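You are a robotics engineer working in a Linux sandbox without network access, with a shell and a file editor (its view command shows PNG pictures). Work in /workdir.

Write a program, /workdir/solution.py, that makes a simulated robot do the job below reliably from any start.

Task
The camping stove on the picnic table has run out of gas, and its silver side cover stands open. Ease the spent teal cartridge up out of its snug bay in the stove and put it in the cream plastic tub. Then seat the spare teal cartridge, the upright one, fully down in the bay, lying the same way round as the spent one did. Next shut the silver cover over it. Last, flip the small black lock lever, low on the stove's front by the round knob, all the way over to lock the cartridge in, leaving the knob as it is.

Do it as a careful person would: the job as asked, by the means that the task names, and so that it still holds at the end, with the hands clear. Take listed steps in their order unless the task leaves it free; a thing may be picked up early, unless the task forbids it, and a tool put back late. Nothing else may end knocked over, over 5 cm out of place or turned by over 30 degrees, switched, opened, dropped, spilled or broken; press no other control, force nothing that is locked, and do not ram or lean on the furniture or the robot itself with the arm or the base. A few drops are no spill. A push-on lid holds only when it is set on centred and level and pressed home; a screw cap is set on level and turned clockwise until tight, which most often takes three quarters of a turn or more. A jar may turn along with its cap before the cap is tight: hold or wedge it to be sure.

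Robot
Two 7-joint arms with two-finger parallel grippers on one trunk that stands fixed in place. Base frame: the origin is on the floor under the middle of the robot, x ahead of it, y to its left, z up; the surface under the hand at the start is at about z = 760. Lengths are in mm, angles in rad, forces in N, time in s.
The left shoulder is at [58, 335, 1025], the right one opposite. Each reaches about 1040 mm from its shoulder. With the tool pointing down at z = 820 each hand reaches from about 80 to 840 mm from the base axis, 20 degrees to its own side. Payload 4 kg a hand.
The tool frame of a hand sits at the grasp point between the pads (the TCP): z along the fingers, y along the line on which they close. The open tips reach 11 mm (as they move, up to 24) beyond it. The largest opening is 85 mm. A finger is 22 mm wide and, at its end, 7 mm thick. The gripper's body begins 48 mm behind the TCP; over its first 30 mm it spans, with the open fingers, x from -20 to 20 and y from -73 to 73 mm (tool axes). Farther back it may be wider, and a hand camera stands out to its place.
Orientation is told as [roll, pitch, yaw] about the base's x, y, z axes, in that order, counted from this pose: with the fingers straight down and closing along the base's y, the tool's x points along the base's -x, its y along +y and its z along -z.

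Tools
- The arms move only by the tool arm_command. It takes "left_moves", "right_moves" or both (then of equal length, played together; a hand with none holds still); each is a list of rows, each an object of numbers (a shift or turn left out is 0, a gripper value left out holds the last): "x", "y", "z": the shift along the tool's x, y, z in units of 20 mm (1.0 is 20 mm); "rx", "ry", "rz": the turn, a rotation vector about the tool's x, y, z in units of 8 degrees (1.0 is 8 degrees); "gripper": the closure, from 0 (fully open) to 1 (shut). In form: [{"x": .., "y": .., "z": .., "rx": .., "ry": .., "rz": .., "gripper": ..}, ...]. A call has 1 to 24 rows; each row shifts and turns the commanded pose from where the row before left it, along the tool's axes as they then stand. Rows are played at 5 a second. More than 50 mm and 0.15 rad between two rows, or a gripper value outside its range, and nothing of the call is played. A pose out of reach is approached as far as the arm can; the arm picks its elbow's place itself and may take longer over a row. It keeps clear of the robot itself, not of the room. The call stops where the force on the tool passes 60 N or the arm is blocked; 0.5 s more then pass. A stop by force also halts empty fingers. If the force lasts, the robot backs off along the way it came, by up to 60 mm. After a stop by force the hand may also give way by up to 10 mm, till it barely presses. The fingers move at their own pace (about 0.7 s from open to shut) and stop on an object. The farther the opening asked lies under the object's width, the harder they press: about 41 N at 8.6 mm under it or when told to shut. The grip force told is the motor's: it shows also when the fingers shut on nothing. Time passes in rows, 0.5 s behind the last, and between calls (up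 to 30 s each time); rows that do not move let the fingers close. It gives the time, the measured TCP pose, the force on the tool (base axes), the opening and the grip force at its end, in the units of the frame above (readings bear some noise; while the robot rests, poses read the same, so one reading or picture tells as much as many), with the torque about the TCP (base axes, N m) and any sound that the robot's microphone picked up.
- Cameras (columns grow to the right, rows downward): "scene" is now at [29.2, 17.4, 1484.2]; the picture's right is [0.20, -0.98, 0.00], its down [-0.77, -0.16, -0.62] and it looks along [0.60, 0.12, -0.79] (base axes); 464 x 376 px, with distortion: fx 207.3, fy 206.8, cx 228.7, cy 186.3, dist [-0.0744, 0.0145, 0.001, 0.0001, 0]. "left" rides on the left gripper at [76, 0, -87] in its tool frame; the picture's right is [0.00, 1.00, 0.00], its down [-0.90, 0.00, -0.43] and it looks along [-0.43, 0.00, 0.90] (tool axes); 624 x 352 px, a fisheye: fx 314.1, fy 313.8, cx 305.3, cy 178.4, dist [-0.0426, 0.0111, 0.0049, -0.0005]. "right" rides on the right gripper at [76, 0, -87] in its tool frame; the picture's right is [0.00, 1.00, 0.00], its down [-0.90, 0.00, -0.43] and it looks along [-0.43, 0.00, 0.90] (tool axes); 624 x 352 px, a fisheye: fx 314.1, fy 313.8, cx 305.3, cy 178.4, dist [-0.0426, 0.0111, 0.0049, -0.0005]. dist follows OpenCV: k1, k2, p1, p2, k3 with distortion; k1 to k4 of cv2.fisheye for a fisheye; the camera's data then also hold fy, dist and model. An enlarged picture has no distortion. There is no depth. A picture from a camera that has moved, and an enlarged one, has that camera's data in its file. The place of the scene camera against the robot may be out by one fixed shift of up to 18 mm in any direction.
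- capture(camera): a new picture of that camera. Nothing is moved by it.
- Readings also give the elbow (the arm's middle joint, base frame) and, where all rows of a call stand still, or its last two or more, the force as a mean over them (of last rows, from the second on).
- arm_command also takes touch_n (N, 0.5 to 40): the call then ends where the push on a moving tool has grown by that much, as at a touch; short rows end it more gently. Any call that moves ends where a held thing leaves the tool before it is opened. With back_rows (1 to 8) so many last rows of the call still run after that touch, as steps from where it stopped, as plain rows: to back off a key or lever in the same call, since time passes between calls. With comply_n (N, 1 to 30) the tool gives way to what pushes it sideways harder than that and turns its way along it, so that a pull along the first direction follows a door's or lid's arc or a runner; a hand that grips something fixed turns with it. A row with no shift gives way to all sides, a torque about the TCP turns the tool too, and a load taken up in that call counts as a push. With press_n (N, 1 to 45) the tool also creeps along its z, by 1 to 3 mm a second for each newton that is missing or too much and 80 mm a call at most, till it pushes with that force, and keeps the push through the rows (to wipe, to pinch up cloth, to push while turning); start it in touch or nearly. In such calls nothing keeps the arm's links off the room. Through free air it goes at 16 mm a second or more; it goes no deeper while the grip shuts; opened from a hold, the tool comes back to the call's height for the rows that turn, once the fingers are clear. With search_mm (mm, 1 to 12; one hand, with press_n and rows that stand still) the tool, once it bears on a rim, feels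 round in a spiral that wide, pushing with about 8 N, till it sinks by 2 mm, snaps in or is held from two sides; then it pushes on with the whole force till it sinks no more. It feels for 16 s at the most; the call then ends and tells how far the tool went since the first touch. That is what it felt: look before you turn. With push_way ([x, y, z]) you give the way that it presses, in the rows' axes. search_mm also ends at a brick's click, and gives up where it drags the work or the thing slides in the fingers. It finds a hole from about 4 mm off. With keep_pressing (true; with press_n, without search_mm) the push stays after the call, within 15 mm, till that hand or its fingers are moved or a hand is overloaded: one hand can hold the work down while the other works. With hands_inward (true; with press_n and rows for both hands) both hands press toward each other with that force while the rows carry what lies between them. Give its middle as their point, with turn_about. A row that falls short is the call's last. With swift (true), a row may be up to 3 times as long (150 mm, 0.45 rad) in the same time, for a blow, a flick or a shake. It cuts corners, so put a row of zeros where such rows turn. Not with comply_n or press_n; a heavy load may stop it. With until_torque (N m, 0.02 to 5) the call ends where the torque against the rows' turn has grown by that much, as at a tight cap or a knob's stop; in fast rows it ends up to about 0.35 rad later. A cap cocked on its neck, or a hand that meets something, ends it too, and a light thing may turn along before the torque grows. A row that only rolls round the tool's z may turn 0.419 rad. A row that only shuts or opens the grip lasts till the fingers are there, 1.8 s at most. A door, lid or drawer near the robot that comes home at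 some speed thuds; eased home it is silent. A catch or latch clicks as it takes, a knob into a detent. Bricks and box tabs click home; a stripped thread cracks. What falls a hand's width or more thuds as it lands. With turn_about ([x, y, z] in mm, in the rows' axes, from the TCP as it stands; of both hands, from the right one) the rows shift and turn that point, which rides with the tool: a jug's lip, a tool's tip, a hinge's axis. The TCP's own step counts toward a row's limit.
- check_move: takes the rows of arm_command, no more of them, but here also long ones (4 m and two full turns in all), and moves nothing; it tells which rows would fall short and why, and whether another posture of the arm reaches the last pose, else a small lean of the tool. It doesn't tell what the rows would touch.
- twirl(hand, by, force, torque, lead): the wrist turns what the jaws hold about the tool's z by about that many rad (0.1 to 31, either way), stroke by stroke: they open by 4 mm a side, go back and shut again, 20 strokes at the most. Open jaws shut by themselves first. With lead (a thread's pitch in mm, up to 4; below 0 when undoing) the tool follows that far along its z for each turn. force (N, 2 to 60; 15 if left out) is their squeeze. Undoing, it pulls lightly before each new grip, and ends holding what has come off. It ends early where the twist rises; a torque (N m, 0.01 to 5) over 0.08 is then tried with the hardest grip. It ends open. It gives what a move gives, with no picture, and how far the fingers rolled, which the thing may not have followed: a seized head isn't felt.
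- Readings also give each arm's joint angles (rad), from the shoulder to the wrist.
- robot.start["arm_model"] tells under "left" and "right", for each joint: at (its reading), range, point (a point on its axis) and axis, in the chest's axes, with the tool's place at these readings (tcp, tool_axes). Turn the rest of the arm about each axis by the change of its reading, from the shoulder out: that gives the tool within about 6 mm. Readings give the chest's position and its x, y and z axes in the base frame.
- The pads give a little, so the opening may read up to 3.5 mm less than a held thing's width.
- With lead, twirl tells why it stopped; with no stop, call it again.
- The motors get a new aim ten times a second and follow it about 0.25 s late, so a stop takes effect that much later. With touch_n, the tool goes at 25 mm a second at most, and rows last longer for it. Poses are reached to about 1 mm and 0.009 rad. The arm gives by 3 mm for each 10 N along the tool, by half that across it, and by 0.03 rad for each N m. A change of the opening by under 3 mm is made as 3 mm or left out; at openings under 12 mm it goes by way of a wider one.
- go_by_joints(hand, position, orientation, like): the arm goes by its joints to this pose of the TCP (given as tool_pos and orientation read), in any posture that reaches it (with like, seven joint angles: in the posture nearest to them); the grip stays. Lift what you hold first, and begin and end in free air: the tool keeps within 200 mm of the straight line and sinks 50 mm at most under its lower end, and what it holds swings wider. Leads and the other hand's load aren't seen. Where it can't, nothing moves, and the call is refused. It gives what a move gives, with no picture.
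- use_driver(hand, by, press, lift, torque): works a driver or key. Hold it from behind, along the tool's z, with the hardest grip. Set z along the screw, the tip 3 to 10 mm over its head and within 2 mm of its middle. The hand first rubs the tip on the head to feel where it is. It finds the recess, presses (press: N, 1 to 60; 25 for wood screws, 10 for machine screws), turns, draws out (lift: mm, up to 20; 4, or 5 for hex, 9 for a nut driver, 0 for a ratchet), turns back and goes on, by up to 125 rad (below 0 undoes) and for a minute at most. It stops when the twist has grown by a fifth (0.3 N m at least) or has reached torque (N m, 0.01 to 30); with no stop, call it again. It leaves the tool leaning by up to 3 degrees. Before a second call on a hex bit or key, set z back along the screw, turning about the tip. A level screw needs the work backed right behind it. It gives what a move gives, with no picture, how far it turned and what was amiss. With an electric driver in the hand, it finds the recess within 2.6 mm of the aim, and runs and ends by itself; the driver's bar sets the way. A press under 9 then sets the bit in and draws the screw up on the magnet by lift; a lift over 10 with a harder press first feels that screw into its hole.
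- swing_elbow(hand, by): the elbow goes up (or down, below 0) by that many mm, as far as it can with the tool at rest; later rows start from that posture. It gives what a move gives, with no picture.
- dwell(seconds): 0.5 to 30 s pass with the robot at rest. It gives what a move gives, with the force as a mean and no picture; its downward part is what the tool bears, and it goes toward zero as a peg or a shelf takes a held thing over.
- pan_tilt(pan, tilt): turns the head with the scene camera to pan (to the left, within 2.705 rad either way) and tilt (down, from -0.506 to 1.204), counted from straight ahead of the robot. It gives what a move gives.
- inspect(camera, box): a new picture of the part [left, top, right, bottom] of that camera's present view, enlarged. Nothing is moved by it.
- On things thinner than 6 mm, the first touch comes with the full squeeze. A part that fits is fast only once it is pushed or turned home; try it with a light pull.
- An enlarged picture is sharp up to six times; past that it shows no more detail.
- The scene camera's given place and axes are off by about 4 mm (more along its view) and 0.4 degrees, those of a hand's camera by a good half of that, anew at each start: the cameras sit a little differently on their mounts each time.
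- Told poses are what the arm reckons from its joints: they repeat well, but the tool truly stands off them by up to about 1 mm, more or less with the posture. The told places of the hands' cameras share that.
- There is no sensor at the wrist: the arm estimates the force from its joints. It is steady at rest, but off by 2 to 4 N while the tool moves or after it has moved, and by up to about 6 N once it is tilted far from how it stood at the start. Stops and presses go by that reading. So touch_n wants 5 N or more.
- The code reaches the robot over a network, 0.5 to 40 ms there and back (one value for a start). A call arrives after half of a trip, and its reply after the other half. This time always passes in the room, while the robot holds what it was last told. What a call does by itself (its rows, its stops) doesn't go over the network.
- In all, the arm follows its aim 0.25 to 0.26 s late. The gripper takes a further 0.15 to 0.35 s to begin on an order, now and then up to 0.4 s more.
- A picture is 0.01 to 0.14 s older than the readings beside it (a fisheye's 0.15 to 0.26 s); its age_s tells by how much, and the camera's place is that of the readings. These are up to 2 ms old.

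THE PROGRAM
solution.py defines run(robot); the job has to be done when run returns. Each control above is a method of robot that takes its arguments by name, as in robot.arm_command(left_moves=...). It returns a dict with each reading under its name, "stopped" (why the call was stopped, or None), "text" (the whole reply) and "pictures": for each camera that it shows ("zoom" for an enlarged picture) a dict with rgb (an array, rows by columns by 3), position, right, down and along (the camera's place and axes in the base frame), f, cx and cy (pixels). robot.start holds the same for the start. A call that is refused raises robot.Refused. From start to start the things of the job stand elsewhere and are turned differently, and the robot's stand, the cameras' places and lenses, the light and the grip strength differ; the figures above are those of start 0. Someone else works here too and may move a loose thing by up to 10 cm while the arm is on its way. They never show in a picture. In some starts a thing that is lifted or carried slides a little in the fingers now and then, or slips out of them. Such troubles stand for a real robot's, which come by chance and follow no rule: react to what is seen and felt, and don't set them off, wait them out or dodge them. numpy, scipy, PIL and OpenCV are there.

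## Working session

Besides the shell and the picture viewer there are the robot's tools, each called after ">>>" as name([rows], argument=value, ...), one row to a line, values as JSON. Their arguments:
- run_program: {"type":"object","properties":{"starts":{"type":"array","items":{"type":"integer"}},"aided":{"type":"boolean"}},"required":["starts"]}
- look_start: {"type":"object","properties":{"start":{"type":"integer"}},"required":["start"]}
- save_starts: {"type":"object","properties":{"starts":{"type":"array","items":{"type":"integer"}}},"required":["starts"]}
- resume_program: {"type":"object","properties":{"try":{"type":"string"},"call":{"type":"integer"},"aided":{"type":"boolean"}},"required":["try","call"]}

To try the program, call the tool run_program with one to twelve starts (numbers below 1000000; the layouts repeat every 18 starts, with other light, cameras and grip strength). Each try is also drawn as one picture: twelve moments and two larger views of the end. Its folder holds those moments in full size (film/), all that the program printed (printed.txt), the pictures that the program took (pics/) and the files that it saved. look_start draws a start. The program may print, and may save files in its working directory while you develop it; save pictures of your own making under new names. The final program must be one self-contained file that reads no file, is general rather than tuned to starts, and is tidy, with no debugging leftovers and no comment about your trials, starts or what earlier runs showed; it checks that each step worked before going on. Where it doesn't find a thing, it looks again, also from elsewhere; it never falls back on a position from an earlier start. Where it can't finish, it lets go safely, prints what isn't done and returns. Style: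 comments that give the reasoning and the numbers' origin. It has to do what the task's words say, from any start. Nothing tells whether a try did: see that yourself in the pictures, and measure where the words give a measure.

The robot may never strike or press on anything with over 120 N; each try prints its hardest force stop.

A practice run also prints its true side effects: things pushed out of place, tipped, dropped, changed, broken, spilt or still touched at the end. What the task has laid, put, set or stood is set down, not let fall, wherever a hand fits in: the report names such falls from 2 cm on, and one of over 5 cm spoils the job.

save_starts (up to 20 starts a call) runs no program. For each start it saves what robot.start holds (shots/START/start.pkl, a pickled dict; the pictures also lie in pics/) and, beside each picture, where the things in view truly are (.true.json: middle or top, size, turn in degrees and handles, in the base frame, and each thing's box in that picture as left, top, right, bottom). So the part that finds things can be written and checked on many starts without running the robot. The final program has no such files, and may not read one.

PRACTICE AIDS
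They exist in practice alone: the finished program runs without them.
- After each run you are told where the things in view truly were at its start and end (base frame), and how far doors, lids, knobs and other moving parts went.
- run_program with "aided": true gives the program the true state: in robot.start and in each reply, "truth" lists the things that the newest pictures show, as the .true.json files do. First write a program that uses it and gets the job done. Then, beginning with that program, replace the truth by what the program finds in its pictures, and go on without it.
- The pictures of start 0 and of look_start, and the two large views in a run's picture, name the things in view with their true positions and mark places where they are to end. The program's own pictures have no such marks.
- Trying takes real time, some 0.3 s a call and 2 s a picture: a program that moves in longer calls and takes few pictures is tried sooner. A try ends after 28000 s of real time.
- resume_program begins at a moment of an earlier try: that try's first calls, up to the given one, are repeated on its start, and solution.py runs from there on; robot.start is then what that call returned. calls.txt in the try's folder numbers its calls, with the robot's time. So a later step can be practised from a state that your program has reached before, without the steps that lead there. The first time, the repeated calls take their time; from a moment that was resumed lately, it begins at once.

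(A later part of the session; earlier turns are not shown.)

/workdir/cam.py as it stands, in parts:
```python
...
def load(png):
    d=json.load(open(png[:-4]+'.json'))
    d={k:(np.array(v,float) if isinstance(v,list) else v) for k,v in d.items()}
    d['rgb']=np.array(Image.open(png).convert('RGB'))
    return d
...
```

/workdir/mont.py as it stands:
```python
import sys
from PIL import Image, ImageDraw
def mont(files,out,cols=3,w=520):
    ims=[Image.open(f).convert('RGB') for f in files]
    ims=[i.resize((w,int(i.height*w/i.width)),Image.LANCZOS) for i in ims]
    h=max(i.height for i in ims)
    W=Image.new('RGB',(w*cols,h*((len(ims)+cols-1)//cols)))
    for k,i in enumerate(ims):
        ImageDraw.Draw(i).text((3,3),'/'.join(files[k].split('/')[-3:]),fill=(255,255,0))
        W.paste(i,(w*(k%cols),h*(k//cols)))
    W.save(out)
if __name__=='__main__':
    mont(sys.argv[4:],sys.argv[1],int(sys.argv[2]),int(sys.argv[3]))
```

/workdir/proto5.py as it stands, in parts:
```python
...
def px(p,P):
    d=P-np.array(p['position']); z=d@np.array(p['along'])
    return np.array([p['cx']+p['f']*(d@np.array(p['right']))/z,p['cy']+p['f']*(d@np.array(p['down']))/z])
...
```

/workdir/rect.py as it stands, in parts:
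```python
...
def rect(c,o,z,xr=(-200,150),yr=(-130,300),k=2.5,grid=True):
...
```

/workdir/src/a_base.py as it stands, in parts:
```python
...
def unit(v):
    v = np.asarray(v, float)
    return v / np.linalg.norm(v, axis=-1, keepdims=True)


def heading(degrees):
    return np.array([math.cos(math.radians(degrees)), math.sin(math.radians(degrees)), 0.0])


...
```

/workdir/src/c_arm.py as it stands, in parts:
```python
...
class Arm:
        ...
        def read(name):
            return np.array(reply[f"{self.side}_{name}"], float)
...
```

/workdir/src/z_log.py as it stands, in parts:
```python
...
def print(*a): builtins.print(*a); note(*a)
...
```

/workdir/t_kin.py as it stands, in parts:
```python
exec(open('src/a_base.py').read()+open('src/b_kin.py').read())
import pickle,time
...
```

>>> run_program(starts=[9], aided=true)

```text
start 9: the program ran to its end; ended at 27 s after 16 calls; force stops 0; side effects: none; picture: runs/013_start9/film.png
truly, at the start (base frame, mm): butane cartridge middle [572.0, -191.0, 809.0], turned -90.0 degrees; mixing tub middle [625.0, 498.0, 823.0], turned 52.0 degrees; butane cartridge middle [767.0, 310.0, 851.0], turned 65.0 degrees; cartridge bay top [575.0, -186.0, 776.0], turned -90.0 degrees; cartridge cover middle [576.0, -275.0, 847.0], turned to 115.0 degrees (shut 0.0, open 115.0); cartridge lock lever middle [407.0, -147.0, 802.0], turned to 0.0 degrees (shut 0.0, open 50.0); stove knob middle [412.0, -193.0, 816.0], turned to 0.0 degrees (shut 0.0, open 160.0); butane stove middle [561.0, -66.0, 807.0], turned -90.0 degrees; cartridge clamp middle [690.0, -186.0, 816.0], slid to 0.0 (shut 0.0, open 43.0)
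truly, at the end (base frame, mm): butane cartridge middle [572.0, -191.0, 809.0], turned -90.0 degrees; mixing tub middle [625.0, 498.0, 823.0], turned 52.0 degrees; butane cartridge middle [767.0, 310.0, 851.0], turned 65.0 degrees; cartridge cover middle [576.0, -275.0, 847.0], turned to 115.0 degrees (shut 0.0, open 115.0); cartridge lock lever middle [407.0, -147.0, 802.0], turned to 0.0 degrees (shut 0.0, open 50.0); cartridge clamp middle [690.0, -186.0, 816.0], slid to 0.0 (shut 0.0, open 43.0); stove knob middle [412.0, -193.0, 816.0], turned to 0.0 degrees (shut 0.0, open 160.0); pot lid middle [843.0, 35.0, 927.0], turned -135.0 degrees; butane stove middle [561.0, -66.0, 807.0], turned -90.0 degrees; camp pot middle [843.0, 35.0, 835.0], turned -45.0 degrees
truly, parts that move: cartridge cover turns from 0 (shut) to 115 (open) degrees: 115 at the start, 115 to 115 on the way, 115 at the end; cartridge lock lever turns from 0 (shut) to 50 (open) degrees: 0 at the start, 0 to 0 on the way, 0 at the end; stove knob turns from 0 (shut) to 160 (open) degrees: 0 at the start, 0 to 0 on the way, 0 at the end; cartridge clamp slides from 0 (shut) to 43 (open) mm: 0 at the start, 0 to 0 on the way, 0 at the end
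-30 [-0.32  0.72 -0.03  1.8  -1.75  0.65  2.37] [-0.37  0.67 -0.2   1.2  -0.48  1.43  0.3 ]
```

```bash
cd /workdir; ls runs/013_start9/pics | grep png | tr '\n' ' '; python mont.py v/a.png 3 500 $(ls runs/013_start9/pics/*.png | grep -v 000_); python -c "
import pickle,glob
for f in sorted(glob.glob('runs/013_start9/obs*')):
    d=pickle.load(open(f,'rb')); print(f[-7:],d['camera'],d['pic']['rgb'].shape,d['pic']['f'],d['pic'].get('model'))"
```

```text
000_left.png 000_right.png 000_scene.png 004_scene.png 005_zoom.png 006_zoom.png 007_zoom.png 009_right.png 012_right.png 014_right.png 017_left.png 019_left.png 003.pkl scene (376, 464, 3) 218.0 radial
004.pkl scene (380, 464, 3) 788.2 None
005.pkl scene (380, 464, 3) 879.3 None
006.pkl scene (380, 464, 3) 571.3 None
008.pkl right (352, 624, 3) 314.1 fisheye
010.pkl right (352, 624, 3) 314.1 fisheye
012.pkl right (352, 624, 3) 314.1 fisheye
014.pkl left (352, 624, 3) 314.1 fisheye
016.pkl left (352, 624, 3) 314.1 fisheye
```

View /workdir/v/a.png

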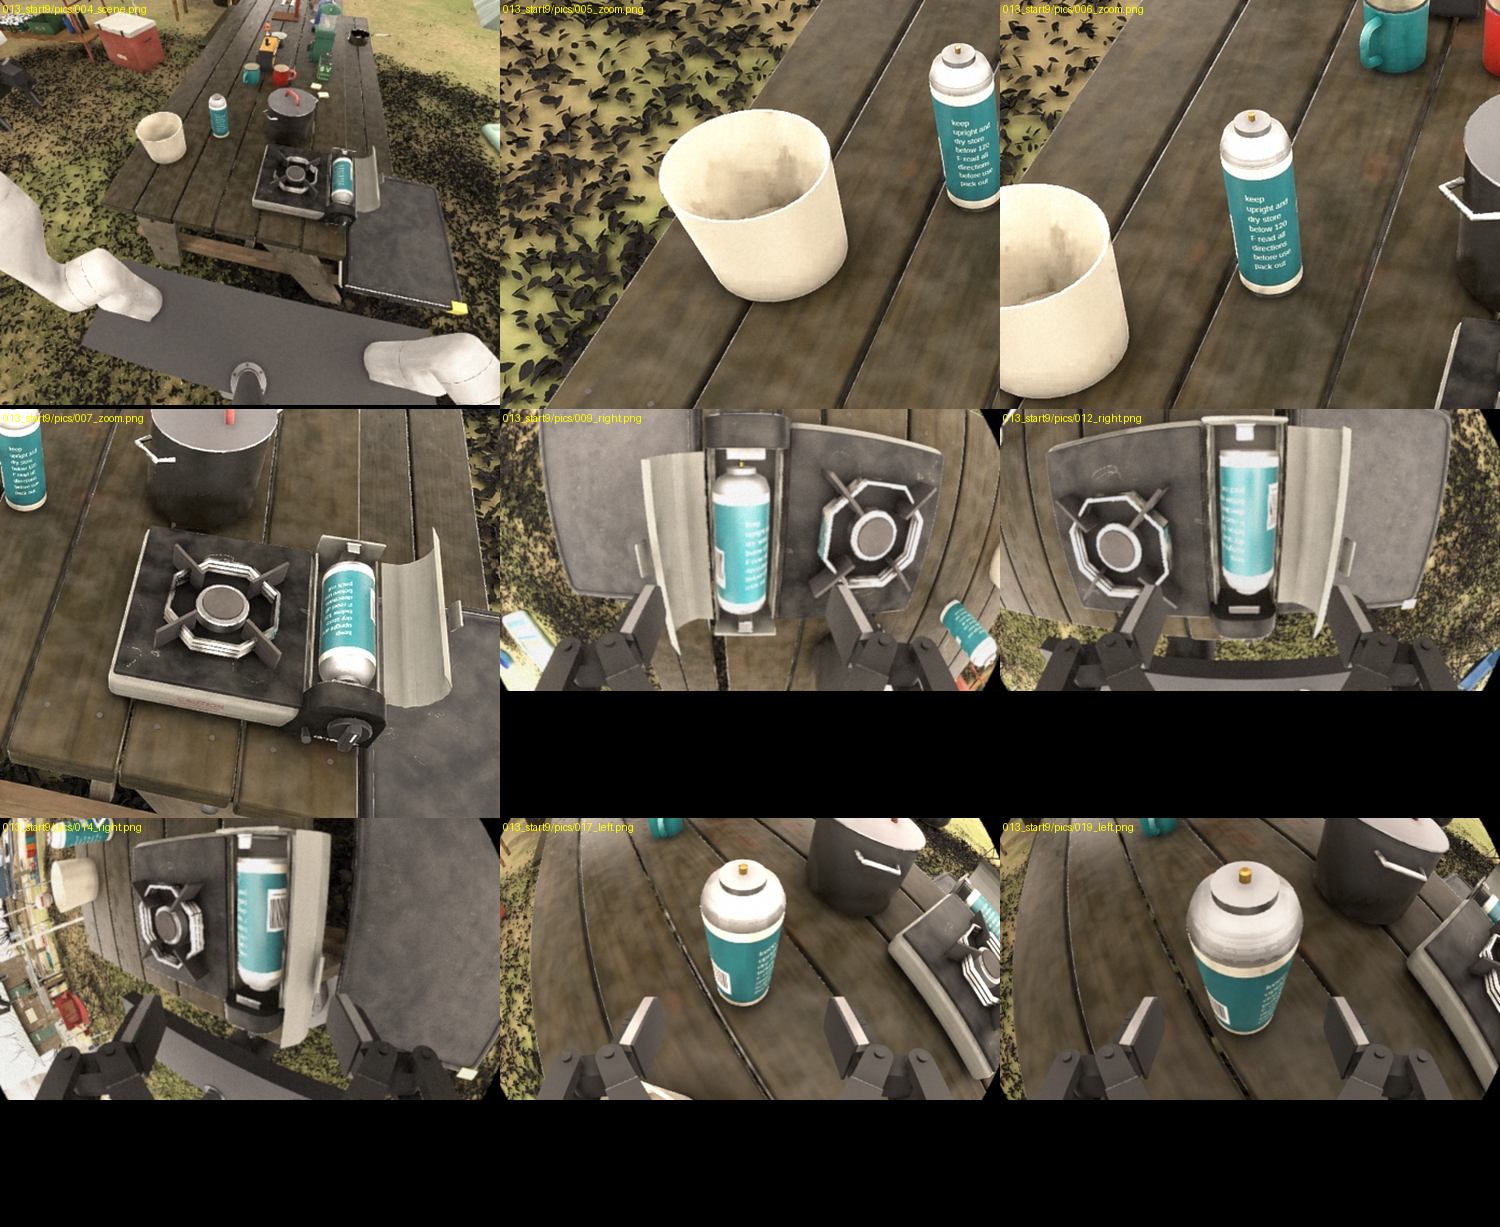

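>>> run_program(starts=[8,13,20,21,22,23], aided=true)

```text
start 8: the program ran to its end; ended at 32 s after 19 calls; force stops 0; side effects: none; picture: runs/014_start8/film.png
truly, at the start (base frame, mm): butane cartridge middle [454.0, 42.0, 809.0], turned -90.0 degrees; mixing tub middle [400.0, 588.0, 823.0], turned -22.0 degrees; butane cartridge middle [670.0, 513.0, 851.0], turned -70.0 degrees; cartridge bay top [457.0, 47.0, 776.0], turned -90.0 degrees; cartridge cover middle [458.0, -42.0, 847.0], turned to 115.0 degrees (shut 0.0, open 115.0); cartridge lock lever middle [289.0, 86.0, 802.0], turned to 0.0 degrees (shut 0.0, open 50.0); stove knob middle [294.0, 40.0, 816.0], turned to 0.0 degrees (shut 0.0, open 160.0); cartridge clamp middle [572.0, 47.0, 816.0], slid to 0.0 (shut 0.0, open 43.0); butane stove middle [443.0, 167.0, 807.0], turned -90.0 degrees; pot lid middle [725.0, 268.0, 927.0], turned -135.0 degrees
truly, at the end (base frame, mm): butane cartridge middle [454.0, 42.0, 809.0], turned -90.0 degrees; mixing tub middle [400.0, 588.0, 823.0], turned -22.0 degrees; butane cartridge middle [670.0, 513.0, 851.0], turned -70.0 degrees; cartridge cover middle [458.0, -42.0, 847.0], turned to 115.0 degrees (shut 0.0, open 115.0); cartridge lock lever middle [289.0, 86.0, 802.0], turned to 0.0 degrees (shut 0.0, open 50.0); cartridge clamp middle [572.0, 47.0, 816.0], slid to 0.0 (shut 0.0, open 43.0); pot lid middle [725.0, 268.0, 927.0], turned -135.0 degrees; stove knob middle [294.0, 40.0, 816.0], turned to 0.0 degrees (shut 0.0, open 160.0); camp pot middle [725.0, 268.0, 835.0], turned -45.0 degrees; butane stove middle [443.0, 167.0, 807.0], turned -90.0 degrees
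truly, parts that move: cartridge cover turns from 0 (shut) to 115 (open) degrees: 115 at the start, 115 to 115 on the way, 115 at the end; cartridge lock lever turns from 0 (shut) to 50 (open) degrees: 0 at the start, 0 to 0 on the way, 0 at the end; stove knob turns from 0 (shut) to 160 (open) degrees: 0 at the start, 0 to 0 on the way, 0 at the end; cartridge clamp slides from 0 (shut) to 43 (open) mm: 0 at the start, 0 to 0 on the way, 0 at the end
-15 [-1.24  0.83 -0.81  1.97  1.42 -0.23 -0.43] [ 0.59  0.4   0.55  1.71 -0.89  1.2   0.31]

start 13: the program ran to its end; ended at 26 s after 16 calls; force stops 0; side effects: none; picture: runs/014_start13/film.png
truly, at the start (base frame, mm): butane cartridge middle [541.0, -141.0, 809.0], turned -90.0 degrees; mixing tub middle [542.0, 252.0, 823.0], turned -179.0 degrees; butane cartridge middle [741.0, 370.0, 851.0], turned -26.0 degrees; cartridge bay top [544.0, -136.0, 776.0], turned -90.0 degrees; cartridge cover middle [545.0, -225.0, 847.0], turned to 115.0 degrees (shut 0.0, open 115.0); cartridge lock lever middle [376.0, -97.0, 802.0], turned to 0.0 degrees (shut 0.0, open 50.0); stove knob middle [381.0, -143.0, 816.0], turned to 0.0 degrees (shut 0.0, open 160.0); cartridge clamp middle [659.0, -136.0, 816.0], slid to 0.0 (shut 0.0, open 43.0); butane stove middle [530.0, -16.0, 807.0], turned -90.0 degrees
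truly, at the end (base frame, mm): butane cartridge middle [541.0, -141.0, 809.0], turned -90.0 degrees; mixing tub middle [542.0, 252.0, 823.0], turned -179.0 degrees; butane cartridge middle [741.0, 370.0, 851.0], turned -26.0 degrees; cartridge cover middle [545.0, -225.0, 847.0], turned to 115.0 degrees (shut 0.0, open 115.0); cartridge lock lever middle [376.0, -97.0, 802.0], turned to 0.0 degrees (shut 0.0, open 50.0); cartridge clamp middle [659.0, -136.0, 816.0], slid to 0.0 (shut 0.0, open 43.0); stove knob middle [381.0, -143.0, 816.0], turned to 0.0 degrees (shut 0.0, open 160.0); butane stove middle [530.0, -16.0, 807.0], turned -90.0 degrees; pot lid middle [812.0, 85.0, 927.0], turned -135.0 degrees; camp pot middle [812.0, 85.0, 835.0], turned -45.0 degrees; tote lid middle [545.0, -430.0, 601.0], turned -90.0 degrees
truly, parts that move: cartridge cover turns from 0 (shut) to 115 (open) degrees: 115 at the start, 115 to 115 on the way, 115 at the end; cartridge lock lever turns from 0 (shut) to 50 (open) degrees: 0 at the start, 0 to 0 on the way, 0 at the end; stove knob turns from 0 (shut) to 160 (open) degrees: 0 at the start, 0 to 0 on the way, 0 at the end; cartridge clamp slides from 0 (shut) to 43 (open) mm: 0 at the start, 0 to 0 on the way, 0 at the end
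-60 [-0.69  1.01 -0.33  1.17 -0.78  1.12  1.96] [-0.29  0.57 -0.17  1.38 -0.53  1.33  0.3 ]

start 20: the program ran to its end; ended at 24 s after 16 calls; force stops 0; side effects: none; picture: runs/014_start20/film.png
truly, at the start (base frame, mm): butane cartridge middle [519.0, -191.0, 809.0], turned -90.0 degrees; mixing tub middle [553.0, 364.0, 823.0], turned 125.0 degrees; butane cartridge middle [748.0, 236.0, 851.0], turned 99.0 degrees; cartridge bay top [522.0, -186.0, 776.0], turned -90.0 degrees; cartridge cover middle [523.0, -275.0, 847.0], turned to 115.0 degrees (shut 0.0, open 115.0); cartridge lock lever middle [354.0, -147.0, 802.0], turned to 0.0 degrees (shut 0.0, open 50.0); stove knob middle [359.0, -193.0, 816.0], turned to 0.0 degrees (shut 0.0, open 160.0); butane stove middle [508.0, -66.0, 807.0], turned -90.0 degrees; cartridge clamp middle [637.0, -186.0, 816.0], slid to 0.0 (shut 0.0, open 43.0); pot lid middle [790.0, 35.0, 927.0], turned -135.0 degrees
truly, at the end (base frame, mm): butane cartridge middle [519.0, -191.0, 809.0], turned -90.0 degrees; mixing tub middle [553.0, 364.0, 823.0], turned 125.0 degrees; butane cartridge middle [748.0, 236.0, 851.0], turned 99.0 degrees; cartridge cover middle [523.0, -275.0, 847.0], turned to 115.0 degrees (shut 0.0, open 115.0); cartridge lock lever middle [354.0, -147.0, 802.0], turned to 0.0 degrees (shut 0.0, open 50.0); cartridge clamp middle [637.0, -186.0, 816.0], slid to 0.0 (shut 0.0, open 43.0); pot lid middle [790.0, 35.0, 927.0], turned -135.0 degrees; camp pot middle [790.0, 35.0, 835.0], turned -45.0 degrees; stove knob middle [359.0, -193.0, 816.0], turned to 0.0 degrees (shut 0.0, open 160.0); butane stove middle [508.0, -66.0, 807.0], turned -90.0 degrees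; enamel mug middle [1128.0, 276.0, 800.0], turned 159.0 degrees; tote lid middle [595.0, -480.0, 601.0], turned -90.0 degrees
truly, parts that move: cartridge cover turns from 0 (shut) to 115 (open) degrees: 115 at the start, 115 to 115 on the way, 115 at the end; cartridge lock lever turns from 0 (shut) to 50 (open) degrees: 0 at the start, 0 to 0 on the way, 0 at the end; stove knob turns from 0 (shut) to 160 (open) degrees: 0 at the start, 0 to 0 on the way, 0 at the end; cartridge clamp slides from 0 (shut) to 43 (open) mm: 0 at the start, 0 to 0 on the way, 0 at the end
-75 [-0.47  1.08 -0.34  1.   -0.71  1.23  1.91] [-0.66  0.63 -0.64  1.39 -0.26  1.3   0.2 ]

start 21: the program ran to its end; ended at 24 s after 16 calls; force stops 0; side effects: none; picture: runs/014_start21/film.png
truly, at the start (base frame, mm): butane cartridge middle [454.0, -194.0, 809.0], turned -90.0 degrees; mixing tub middle [500.0, 493.0, 823.0], turned -138.0 degrees; butane cartridge middle [670.0, 304.0, 851.0], turned -38.0 degrees; cartridge bay top [457.0, -189.0, 776.0], turned -90.0 degrees; cartridge cover middle [458.0, -278.0, 847.0], turned to 115.0 degrees (shut 0.0, open 115.0); cartridge lock lever middle [289.0, -150.0, 802.0], turned to 0.0 degrees (shut 0.0, open 50.0); butane stove middle [443.0, -69.0, 807.0], turned -90.0 degrees; stove knob middle [294.0, -196.0, 816.0], turned to 0.0 degrees (shut 0.0, open 160.0); pot lid middle [725.0, 32.0, 927.0], turned -135.0 degrees; cartridge clamp middle [572.0, -189.0, 816.0], slid to 0.0 (shut 0.0, open 43.0); camp pot middle [725.0, 32.0, 835.0], turned -45.0 degrees
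truly, at the end (base frame, mm): butane cartridge middle [454.0, -194.0, 809.0], turned -90.0 degrees; mixing tub middle [500.0, 493.0, 823.0], turned -138.0 degrees; butane cartridge middle [670.0, 304.0, 851.0], turned -38.0 degrees; cartridge cover middle [458.0, -278.0, 847.0], turned to 115.0 degrees (shut 0.0, open 115.0); cartridge lock lever middle [289.0, -150.0, 802.0], turned to 0.0 degrees (shut 0.0, open 50.0); cartridge clamp middle [572.0, -189.0, 816.0], slid to 0.0 (shut 0.0, open 43.0); stove knob middle [294.0, -196.0, 816.0], turned to 0.0 degrees (shut 0.0, open 160.0); pot lid middle [725.0, 32.0, 927.0], turned -135.0 degrees; butane stove middle [443.0, -69.0, 807.0], turned -90.0 degrees; camp pot middle [725.0, 32.0, 835.0], turned -45.0 degrees; enamel mug middle [1063.0, 273.0, 800.0], turned 159.0 degrees
truly, parts that move: cartridge cover turns from 0 (shut) to 115 (open) degrees: 115 at the start, 115 to 115 on the way, 115 at the end; cartridge lock lever turns from 0 (shut) to 50 (open) degrees: 0 at the start, 0 to 0 on the way, 0 at the end; stove knob turns from 0 (shut) to 160 (open) degrees: 0 at the start, 0 to 0 on the way, 0 at the end; cartridge clamp slides from 0 (shut) to 43 (open) mm: 0 at the start, 0 to 0 on the way, 0 at the end
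-75 [-0.65  0.98 -0.34  1.24 -0.71  1.24  2.08] [-0.35  0.41 -0.01  1.64 -0.58  1.36  0.54]

start 22: the program ran to its end; ended at 25 s after 16 calls; force stops 0; side effects: none; picture: runs/014_start22/film.png
truly, at the start (base frame, mm): butane cartridge middle [554.0, -127.0, 809.0], turned -90.0 degrees; mixing tub middle [543.0, 408.0, 823.0], turned -110.0 degrees; butane cartridge middle [749.0, 302.0, 851.0], turned 18.0 degrees; cartridge bay top [557.0, -122.0, 776.0], turned -90.0 degrees; cartridge cover middle [558.0, -211.0, 847.0], turned to 115.0 degrees (shut 0.0, open 115.0); cartridge lock lever middle [389.0, -83.0, 802.0], turned to 0.0 degrees (shut 0.0, open 50.0); stove knob middle [394.0, -129.0, 816.0], turned to 0.0 degrees (shut 0.0, open 160.0); butane stove middle [543.0, -2.0, 807.0], turned -90.0 degrees
truly, at the end (base frame, mm): butane cartridge middle [554.0, -127.0, 809.0], turned -90.0 degrees; mixing tub middle [543.0, 408.0, 823.0], turned -110.0 degrees; butane cartridge middle [749.0, 302.0, 851.0], turned 18.0 degrees; cartridge cover middle [558.0, -211.0, 847.0], turned to 115.0 degrees (shut 0.0, open 115.0); cartridge lock lever middle [389.0, -83.0, 802.0], turned to 0.0 degrees (shut 0.0, open 50.0); cartridge clamp middle [672.0, -122.0, 816.0], slid to 0.0 (shut 0.0, open 43.0); pot lid middle [825.0, 99.0, 927.0], turned -135.0 degrees; camp pot middle [825.0, 99.0, 835.0], turned -45.0 degrees; stove knob middle [394.0, -129.0, 816.0], turned to 0.0 degrees (shut 0.0, open 160.0); butane stove middle [543.0, -2.0, 807.0], turned -90.0 degrees
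truly, parts that move: cartridge cover turns from 0 (shut) to 115 (open) degrees: 115 at the start, 115 to 115 on the way, 115 at the end; cartridge lock lever turns from 0 (shut) to 50 (open) degrees: 0 at the start, 0 to 0 on the way, 0 at the end; stove knob turns from 0 (shut) to 160 (open) degrees: 0 at the start, 0 to 0 on the way, 0 at the end; cartridge clamp slides from 0 (shut) to 43 (open) mm: 0 at the start, 0 to 0 on the way, 0 at the end
-60 [-0.6   0.96 -0.35  1.29 -0.84  0.98  1.97] [-0.05  0.59  0.19  1.33 -0.71  1.43  0.4 ]

start 23: the program ran to its end; ended at 25 s after 16 calls; force stops 0; side effects: none; picture: runs/014_start23/film.png
truly, at the start (base frame, mm): butane cartridge middle [504.0, -122.0, 809.0], turned -90.0 degrees; mixing tub middle [492.0, 395.0, 823.0], turned -6.0 degrees; butane cartridge middle [712.0, 370.0, 851.0], turned -10.0 degrees; cartridge bay top [507.0, -117.0, 776.0], turned -90.0 degrees; cartridge cover middle [508.0, -206.0, 847.0], turned to 115.0 degrees (shut 0.0, open 115.0); cartridge lock lever middle [339.0, -78.0, 802.0], turned to 0.0 degrees (shut 0.0, open 50.0); stove knob middle [344.0, -124.0, 816.0], turned to 0.0 degrees (shut 0.0, open 160.0); butane stove middle [493.0, 3.0, 807.0], turned -90.0 degrees; cartridge clamp middle [622.0, -117.0, 816.0], slid to 0.0 (shut 0.0, open 43.0); pot lid middle [775.0, 104.0, 927.0], turned -135.0 degrees
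truly, at the end (base frame, mm): butane cartridge middle [504.0, -122.0, 809.0], turned -90.0 degrees; mixing tub middle [492.0, 395.0, 823.0], turned -6.0 degrees; butane cartridge middle [712.0, 370.0, 851.0], turned -10.0 degrees; cartridge cover middle [508.0, -206.0, 847.0], turned to 115.0 degrees (shut 0.0, open 115.0); cartridge lock lever middle [339.0, -78.0, 802.0], turned to 0.0 degrees (shut 0.0, open 50.0); cartridge clamp middle [622.0, -117.0, 816.0], slid to 0.0 (shut 0.0, open 43.0); stove knob middle [344.0, -124.0, 816.0], turned to 0.0 degrees (shut 0.0, open 160.0); pot lid middle [775.0, 104.0, 927.0], turned -135.0 degrees; butane stove middle [493.0, 3.0, 807.0], turned -90.0 degrees; camp pot middle [775.0, 104.0, 835.0], turned -45.0 degrees
truly, parts that move: cartridge cover turns from 0 (shut) to 115 (open) degrees: 115 at the start, 115 to 115 on the way, 115 at the end; cartridge lock lever turns from 0 (shut) to 50 (open) degrees: 0 at the start, 0 to 0 on the way, 0 at the end; stove knob turns from 0 (shut) to 160 (open) degrees: 0 at the start, 0 to 0 on the way, 0 at the end; cartridge clamp slides from 0 (shut) to 43 (open) mm: 0 at the start, 0 to 0 on the way, 0 at the end
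-60 [-0.74  0.96 -0.36  1.3  -0.78  1.07  2.02] [-0.25  0.48 -0.12  1.53 -0.57  1.28  0.34]
```

```bash
cd /workdir
cat > obs.py <<'EOF'
import pickle,glob,re,numpy as np
from PIL import Image, ImageDraw
def load(run):
    return [dict(pickle.load(open(f,'rb')),file=f) for f in sorted(glob.glob(run+'/obs_*.pkl'))]
def start_of(run): return int(re.search(r'start(\d+)',run).group(1))
RUNS=['runs/013_start9']+[f'runs/014_start{s}' for s in (8,13,20,21,22,23)]
def sheet(ims,cols,w,out='v/a.png',labels=None):
    ims=[Image.fromarray(np.ascontiguousarray(i)) for i in ims]
    ims=[i.resize((w,int(i.height*w/i.width)),Image.LANCZOS) for i in ims]
    h=max(i.height for i in ims); W=Image.new('RGB',(w*cols,h*((len(ims)+cols-1)//cols)))
    for k,i in enumerate(ims):
        if labels: ImageDraw.Draw(i).text((3,3),str(labels[k]),fill=(255,255,0))
        W.paste(i,(w*(k%cols),h*(k//cols)))
    W.save(out)
EOF
python - <<'EOF'
import obs
ims=[]
for r in obs.RUNS[1:]:
    O=obs.load(r); ims+=[O[0]['pic']['rgb'][:262],O[4]['pic']['rgb'],O[5]['pic']['rgb']]
obs.sheet(ims,3,480)
EOF
```

```text
(no output)
```

View /workdir/v/a.png

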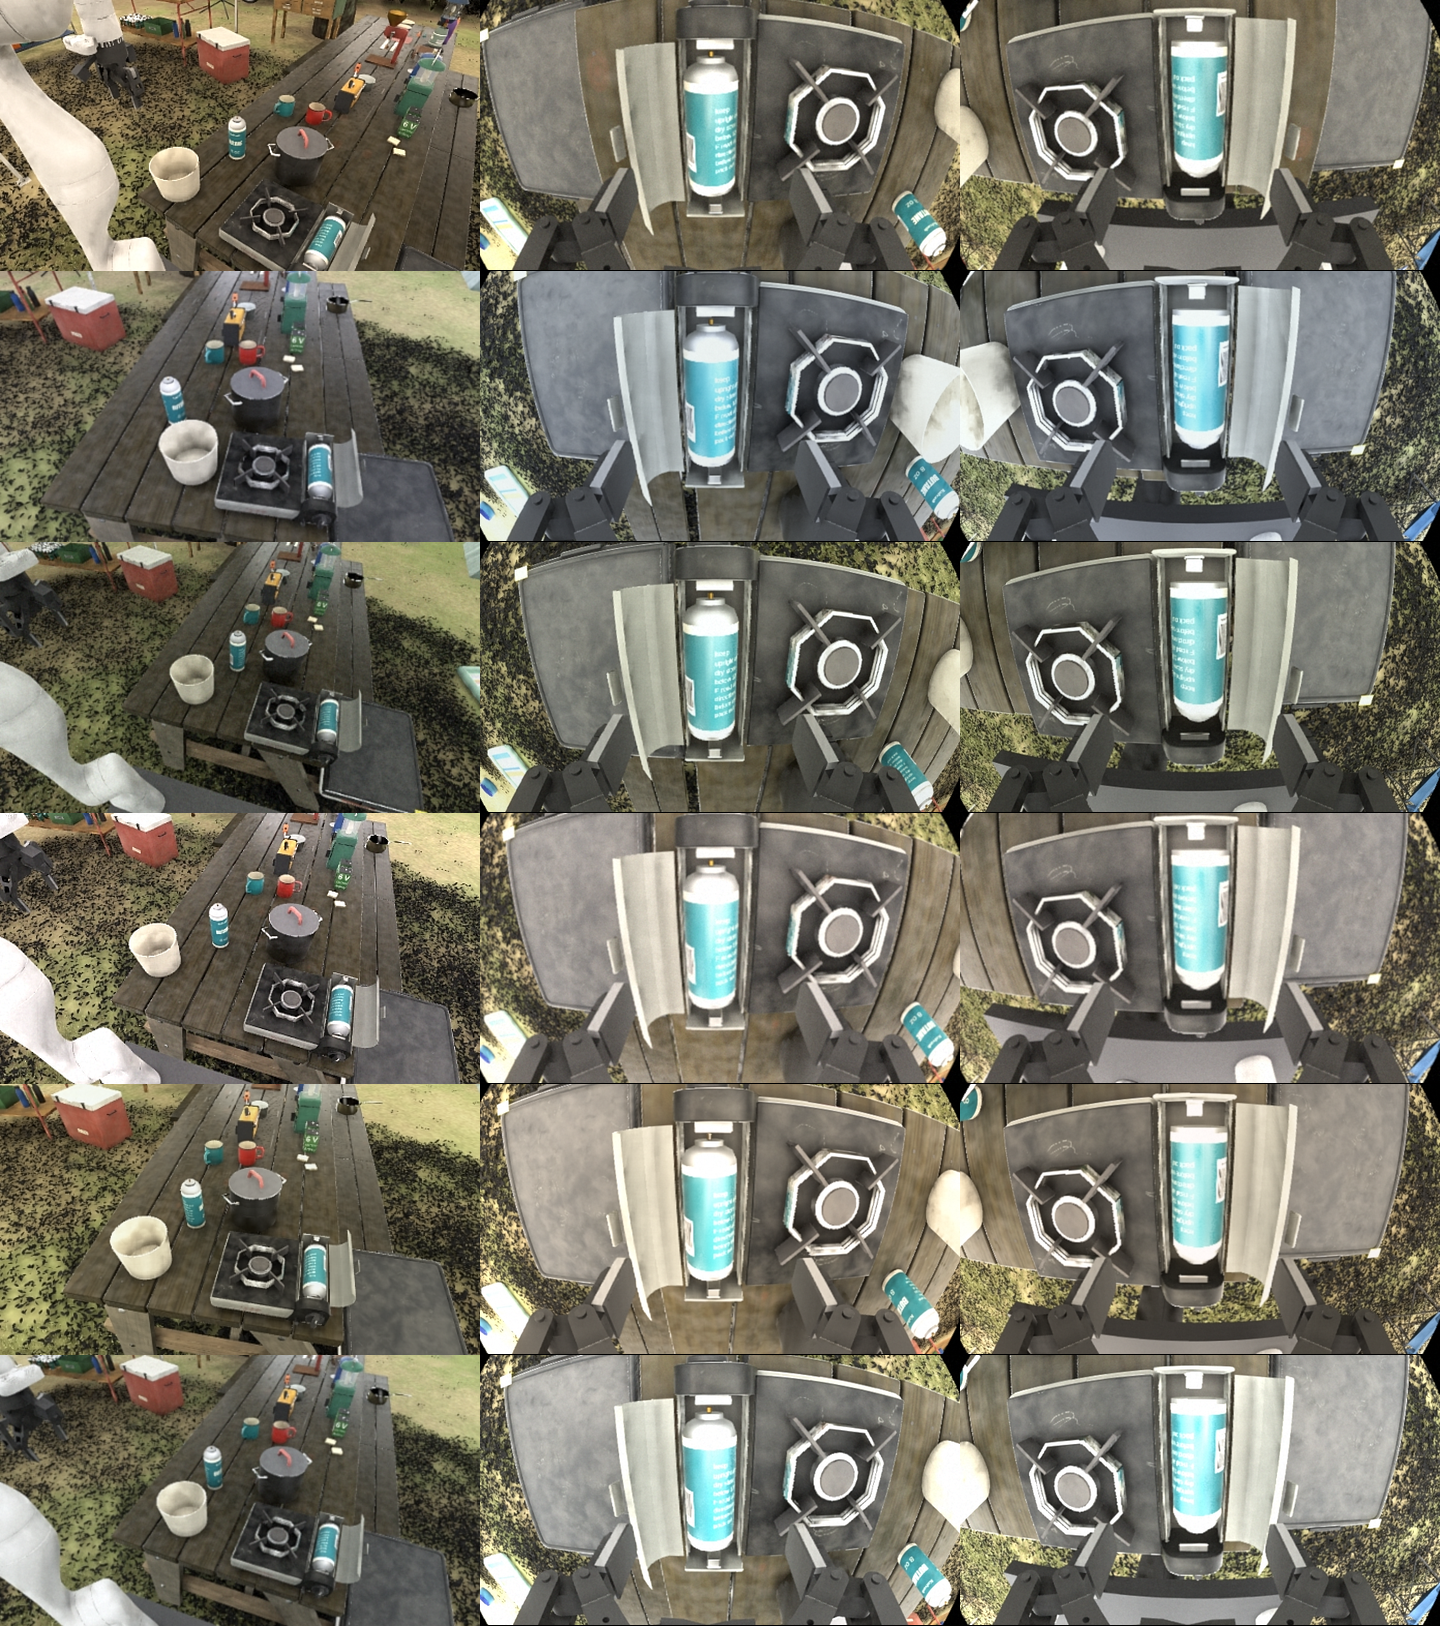

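```bash
cd /workdir; cat > src/d_view.py <<'EOF'
# ---------------------------------------------------------------------------
# Pictures, and fitting outlines to them. An outline is an array (pieces x 2 x 3)
# of short straight pieces of a thing's edges. Seen from the camera, each piece
# has the brighter (or the more teal) side on its left.
# ---------------------------------------------------------------------------
class View:
    def __init__(self, picture, offset):
        """offset is the camera's true place less its told one, along the picture's axes."""
        self.axes = np.array([picture[name] for name in ("right", "down", "along")], float)
        self.eye = np.array(picture["position"], float) + offset @ self.axes
        self.focal = np.array([picture["f"], picture.get("fy", picture["f"])])
        self.middle = np.array([picture["cx"], picture["cy"]])
        self.fisheye = picture.get("model") == "fisheye"
        self.dist = np.array(picture.get("dist", np.zeros(5)), float)
        red, green, blue = cv2.split(cv2.GaussianBlur(np.asarray(picture["rgb"], np.float32), (0, 0), 0.7))
        self.size = np.array(red.shape[::-1])
        # The channels are scaled so that a plain edge is a step of about 1.
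        grey = (red + green + blue) / 3
        self.light = grey / np.percentile(grey, 60) / 0.4
        self.teal = (np.minimum(green, blue) - red) / 25
        self.red = (red - np.maximum(green, blue)) / 40

    def bend(self, flat):
        """The lens: ideal picture coordinates to distorted ones."""
        r = np.linalg.norm(flat, axis=-1, keepdims=True) + 1e-9
        if self.fisheye:
            angle = np.arctan(r)
            return flat * angle / r * np.polyval([*self.dist[::-1], 1], angle ** 2)
        # The tangential terms move no pixel by more than half of one.
        return flat * np.polyval([self.dist[1], self.dist[0], 1], r ** 2)

    def project(self, points):
        local = (points - self.eye) @ self.axes.T
        return self.bend(local[..., :2] / np.maximum(local[..., 2:], 1e-3)) * self.focal + self.middle

    def on_level(self, pixels, z):
        """The points at height z that these pixels show."""
        flat = wanted = (pixels - self.middle) / self.focal
        for _ in range(30):
            flat = flat + wanted - self.bend(flat)
        rays = np.concatenate([flat, np.ones_like(flat[..., :1])], -1) @ self.axes
        return self.eye + rays * (z - self.eye[2]) / np.minimum(rays[..., 2:], -1e-3)

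    def sample(self, channel, pixels):
        """A channel's values at these pixels; not a number outside the picture."""
        return ndimage.map_coordinates(getattr(self, channel), np.moveaxis(pixels, -1, 0)[::-1],
                                       order=1, cval=np.nan)

    def edges(self, outline):
        """For each piece: its pixel, the way to its left side, and the pixels to a mm there."""
        ends = self.project(outline)
        along = unit(ends[..., 1, :] - ends[..., 0, :] + 1e-9)
        scale = self.focal[0] / np.linalg.norm(outline[..., 0, :] - self.eye, axis=-1, keepdims=True)
        return ends.mean(-2), along[..., ::-1] * [1, -1], scale

    def support(self, channel, outline, width):
        """How well the picture bears an outline out, from -1 to 1, judged width mm to both sides."""
        pixels, left, scale = self.edges(outline)
        step = left * np.maximum(width * scale, 1.2)
        contrast = self.sample(channel, pixels + step) - self.sample(channel, pixels - step)
        return np.clip(np.nan_to_num(contrast), -1, 1).mean(-1)

    def snap(self, channel, outline, reach):
        """Each piece's steepest edge within reach mm: its pixel, its direction and a weight."""
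        pixels, left, scale = self.edges(outline)
        offsets = np.maximum(reach * scale, 2.0) * np.linspace(-1, 1, 41)
        line = pixels[:, None] + offsets[..., None] * left[:, None]
        rise = np.nan_to_num(self.sample(channel, line + left[:, None]) - self.sample(channel, line - left[:, None]))
        # Of two like edges the nearer one is meant.
        best = (rise * np.linspace(-1, 1, 41).__abs__().__mul__(-0.4).__add__(1)).argmax(1)
        rows = np.arange(len(best))
        return line[rows, best], left, np.clip(2 * rise[rows, best], 0, 1) * (best % 40 > 0)


def refine(outline_of, guess, spread, views, channel, reaches):
    """The parameters near a guess whose outline lies best on the pictures' edges.

    outline_of(parameters, view) is the outline; spread is how far each parameter
    may well be off. Hidden pieces snap to wrong edges, hence the robust loss.
    """
    guess = best = np.array(guess, float)
    for reach in reaches:
        found = [view.snap(channel, outline_of(best, view), reach) for view in views]

        def misses(parameters):
            parts = [(parameters - guess) / spread * 0.5]
            for view, (pixels, left, weight) in zip(views, found):
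                model, _, scale = view.edges(outline_of(parameters, view))
                parts.append(weight * ((model - pixels) * left).sum(1) / scale[:, 0])
            return np.concatenate(parts)

        best = least_squares(misses, best, loss="cauchy", f_scale=reach / 4, x_scale=spread, max_nfev=12).x
    return best


def pieces(corners, spacing):
    """The outline that runs through these corners, cut up into pieces of about that length."""
    corners = np.array(corners, float)
    points = np.vstack([np.linspace(a, b, max(1, round(np.linalg.norm(b - a) / spacing)), endpoint=False)
                        for a, b in zip(corners, corners[1:])] + [corners[-1]])
    return np.stack([points[:-1], points[1:]], 1)


def polygon(centre, radius, sides):
    """The corners of a level regular polygon, counter-clockwise; radius is that of its sides."""
    angles = (np.arange(sides + 1) + 0.5) * 360 / sides
    return [centre + radius / math.cos(math.pi / sides) * heading(a) for a in angles]


def barrel(base, axis, length, radii, eye, hollow=False):
    """The outline of a cylinder's or cone's side as seen from eye.

    With hollow, the far half of its top rim counts instead of the near one.
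    """
    ahead = (eye - base) @ axis
    out = eye - base - ahead * axis
    cone_at_eye = radii[0] + (radii[1] - radii[0]) * ahead / length
    edge = math.acos(np.clip(cone_at_eye / np.linalg.norm(out), -0.95, 0.95))
    out = unit(out)
    shares, ones = np.linspace(0, 1, 16, endpoint=False), np.ones(16)
    top_sweep = 2 * math.pi - 2 * edge if hollow else -2 * edge
    angles = np.concatenate([edge * (2 * shares - 1), edge * ones, edge + top_sweep * shares, -edge * ones, [-edge]])
    heights = np.concatenate([0 * ones, shares, ones, 1 - shares, [0]])[:, None]
    points = (base + heights * length * axis + (radii[0] + (radii[1] - radii[0]) * heights)
              * (np.outer(np.cos(angles), out) + np.outer(np.sin(angles), np.cross(axis, out))))
    return np.stack([points[:-1], points[1:]], 1)


EOF
sed -i 's/best = (rise \* np.linspace(-1, 1, 41).__abs__().__mul__(-0.4).__add__(1)).argmax(1)/best = (rise * (1 - 0.4 * np.linspace(-1, 1, 41) ** 2)).argmax(1)/' src/d_view.py
cat > calib.py <<'EOF'
exec(open('src/a_base.py').read()+open('src/d_view.py').read())
import obs,rect,sys
np.set_printoptions(precision=1,suppress=True,linewidth=180)
P0=dict(bx=-22,by=164,oz=844,oo=70.7,oi=64.7,cz=834,co=34,ci=27,tz=835,t0=-118,t1=-106,tw=20,kz=843,k0=101,k1=119,kw=9,hy=-48.5,hz=816,wi=38,wo=41.5,wz=816.7,dy=48,dz=814)
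names=list(P0)
def seg(a,b,n): 
    p=np.linspace(a,b,n+1); return np.stack([p[:-1],p[1:]],1)
def poly(c,n): return np.vstack([seg(a,b,n) for a,b in zip(c,c[1:])])
def parts(v):
    p=type('P',(),dict(zip(names,v)))
    B=lambda z:np.array([p.bx,p.by,z])
    box=lambda x0,x1,w,z:np.array([[x0,-w,z],[x1,-w,z],[x1,w,z],[x0,w,z],[x0,-w,z]])
    return dict(oo=poly(polygon(B(p.oz),p.oo,8),3),oi=poly(polygon(B(p.oz),p.oi,8)[::-1],3),co=poly(polygon(B(p.cz),p.co,24),1),ci=poly(polygon(B(p.cz),p.ci,24)[::-1],1),
      tab=poly(box(p.t0,p.t1,p.tw,p.tz),4),clamp=poly(box(p.k0,p.k1,p.kw,p.kz),3),hinge=seg([100,p.hy,p.hz],[-100,p.hy,p.hz],12),
      wi=seg([-100,p.wi,p.wz],[100,p.wi,p.wz],12),wo=seg([100,p.wo,p.wz],[-100,p.wo,p.wz],12),deck=seg([-100,p.dy,p.dz],[100,p.dy,p.dz],12))
D=[]
for r in obs.RUNS:
    O=obs.load(r); D.append((rect.bay(obs.start_of(r)),[View(o['pic'],np.zeros(3)) for o in O[4:7]]))
views=[]
for i,(o,V) in enumerate(D):
    for v in V: v.i=i; v.o=o; views.append(v)
n=len(names)
def outline(x,v):
    e=x[n+6*v.i:n+6*v.i+6]
    m=np.vstack(list(parts(x[:n]).values()))+v.o
    return v.eye+(m-v.eye-e[:3]@v.axes)@Rotation.from_rotvec(np.radians(e[3:])@v.axes).as_matrix()
x=refine(outline,list(P0.values())+[0]*6*len(D),np.array([8]*n+[2,2,2,.25,.25,.25]*len(D)),views,'light',(4,3,2,1.5,1.5))
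print({k:round(float(a),1) for k,a in zip(names,x)}); print(np.round(x[n:].reshape(-1,6)*[1,1,1,10,10,10],1))
k=0
for nm,q in parts(x[:n]).items():
    sl=slice(k,k+len(q)); k+=len(q); row=[]
    for j in range(3):
        W=[];E=[]
        for o,V in D:
            v=V[j]; ol=outline(x,v)[sl]; px,left,w=v.snap('light',ol,1.5); m,_,s=v.edges(ol)
            W+=list(w); E+=list(((m-px)*left).sum(1)/s[:,0])
        W=np.array(W);E=np.array(E); row.append(f'w{W.mean():.2f} b{np.average(E,weights=W+1e-9):5.2f} s{np.sqrt(np.average(E**2,weights=W+1e-9)):.2f}')
    print(nm.ljust(6),' | '.join(row))
ims=[]
for j in range(3):
    v=D[0][1][j]; im=cv2.resize(obs.load(obs.RUNS[0])[4+j]['pic']['rgb'],None,fx=2,fy=2,interpolation=cv2.INTER_CUBIC)
    for u in v.edges(outline(x,v))[0]: cv2.circle(im,(int(u[0]*2+1),int(u[1]*2+1)),1,(255,0,0),-1)
    ims.append(im[:600,100:1150])
obs.sheet(ims,1,1050)
EOF
time python calib.py
```

```text
{'bx': -21.7, 'by': 154.3, 'oz': 852.2, 'oo': 67.2, 'oi': 61.9, 'cz': 845.7, 'co': 32.4, 'ci': 25.5, 'tz': 842.8, 't0': -113.9, 't1': -101.7, 'tw': 19.2, 'kz': 851.5, 'k0': 95.2, 'k1': 112.1, 'kw': 8.1, 'hy': -45.5, 'hz': 822.3, 'wi': 37.0, 'wo': 40.2, 'wz': 822.8, 'dy': 52.5, 'dz': 802.1}
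[[-4.4  2.3  5.2 -5.4  8.8 -0.4]
 [ 4.1  4.6  1.1  1.3 -7.  -1.8]
 [-0.1  6.4  7.4  4.2  0.4 -1.4]
 [ 0.3  5.7  8.4  6.7  1.2  3.1]
 [ 3.9  6.9  9.1  3.4 -9.7 -0.3]
 [-4.2  8.9  6.3 13.2 11.5  4. ]
 [ 3.1  5.9  0.   5.8 -2.1 -1.4]]
oo     w0.88 b 0.10 s0.71 | w0.82 b-0.20 s0.78 | w0.89 b 0.83 s1.16
oi     w0.78 b 0.21 s0.81 | w0.66 b 0.19 s0.84 | w0.93 b 0.16 s0.95
co     w1.00 b 0.02 s0.59 | w1.00 b-0.14 s0.87 | w0.97 b 0.16 s0.80
ci     w0.99 b-0.23 s0.78 | w1.00 b-0.13 s0.60 | w0.75 b 0.13 s0.87
tab    w1.00 b-0.06 s0.40 | w1.00 b-0.03 s0.55 | w0.94 b 0.10 s0.93
clamp  w1.00 b 0.03 s0.80 | w1.00 b 0.09 s0.58 | w0.89 b 0.05 s0.72
hinge  w1.00 b 0.11 s0.53 | w1.00 b 0.14 s0.41 | w0.87 b 0.08 s0.90
wi     w0.87 b-0.10 s0.50 | w0.92 b 0.02 s0.41 | w0.76 b 0.24 s0.74
wo     w1.00 b 0.05 s0.39 | w1.00 b-0.06 s0.36 | w0.95 b 0.01 s1.00
deck   w0.71 b 0.00 s0.50 | w0.71 b-0.05 s0.33 | w0.84 b 0.35 s0.91
real	1m33.374s
user	1m38.938s
sys	0m0.236s
```

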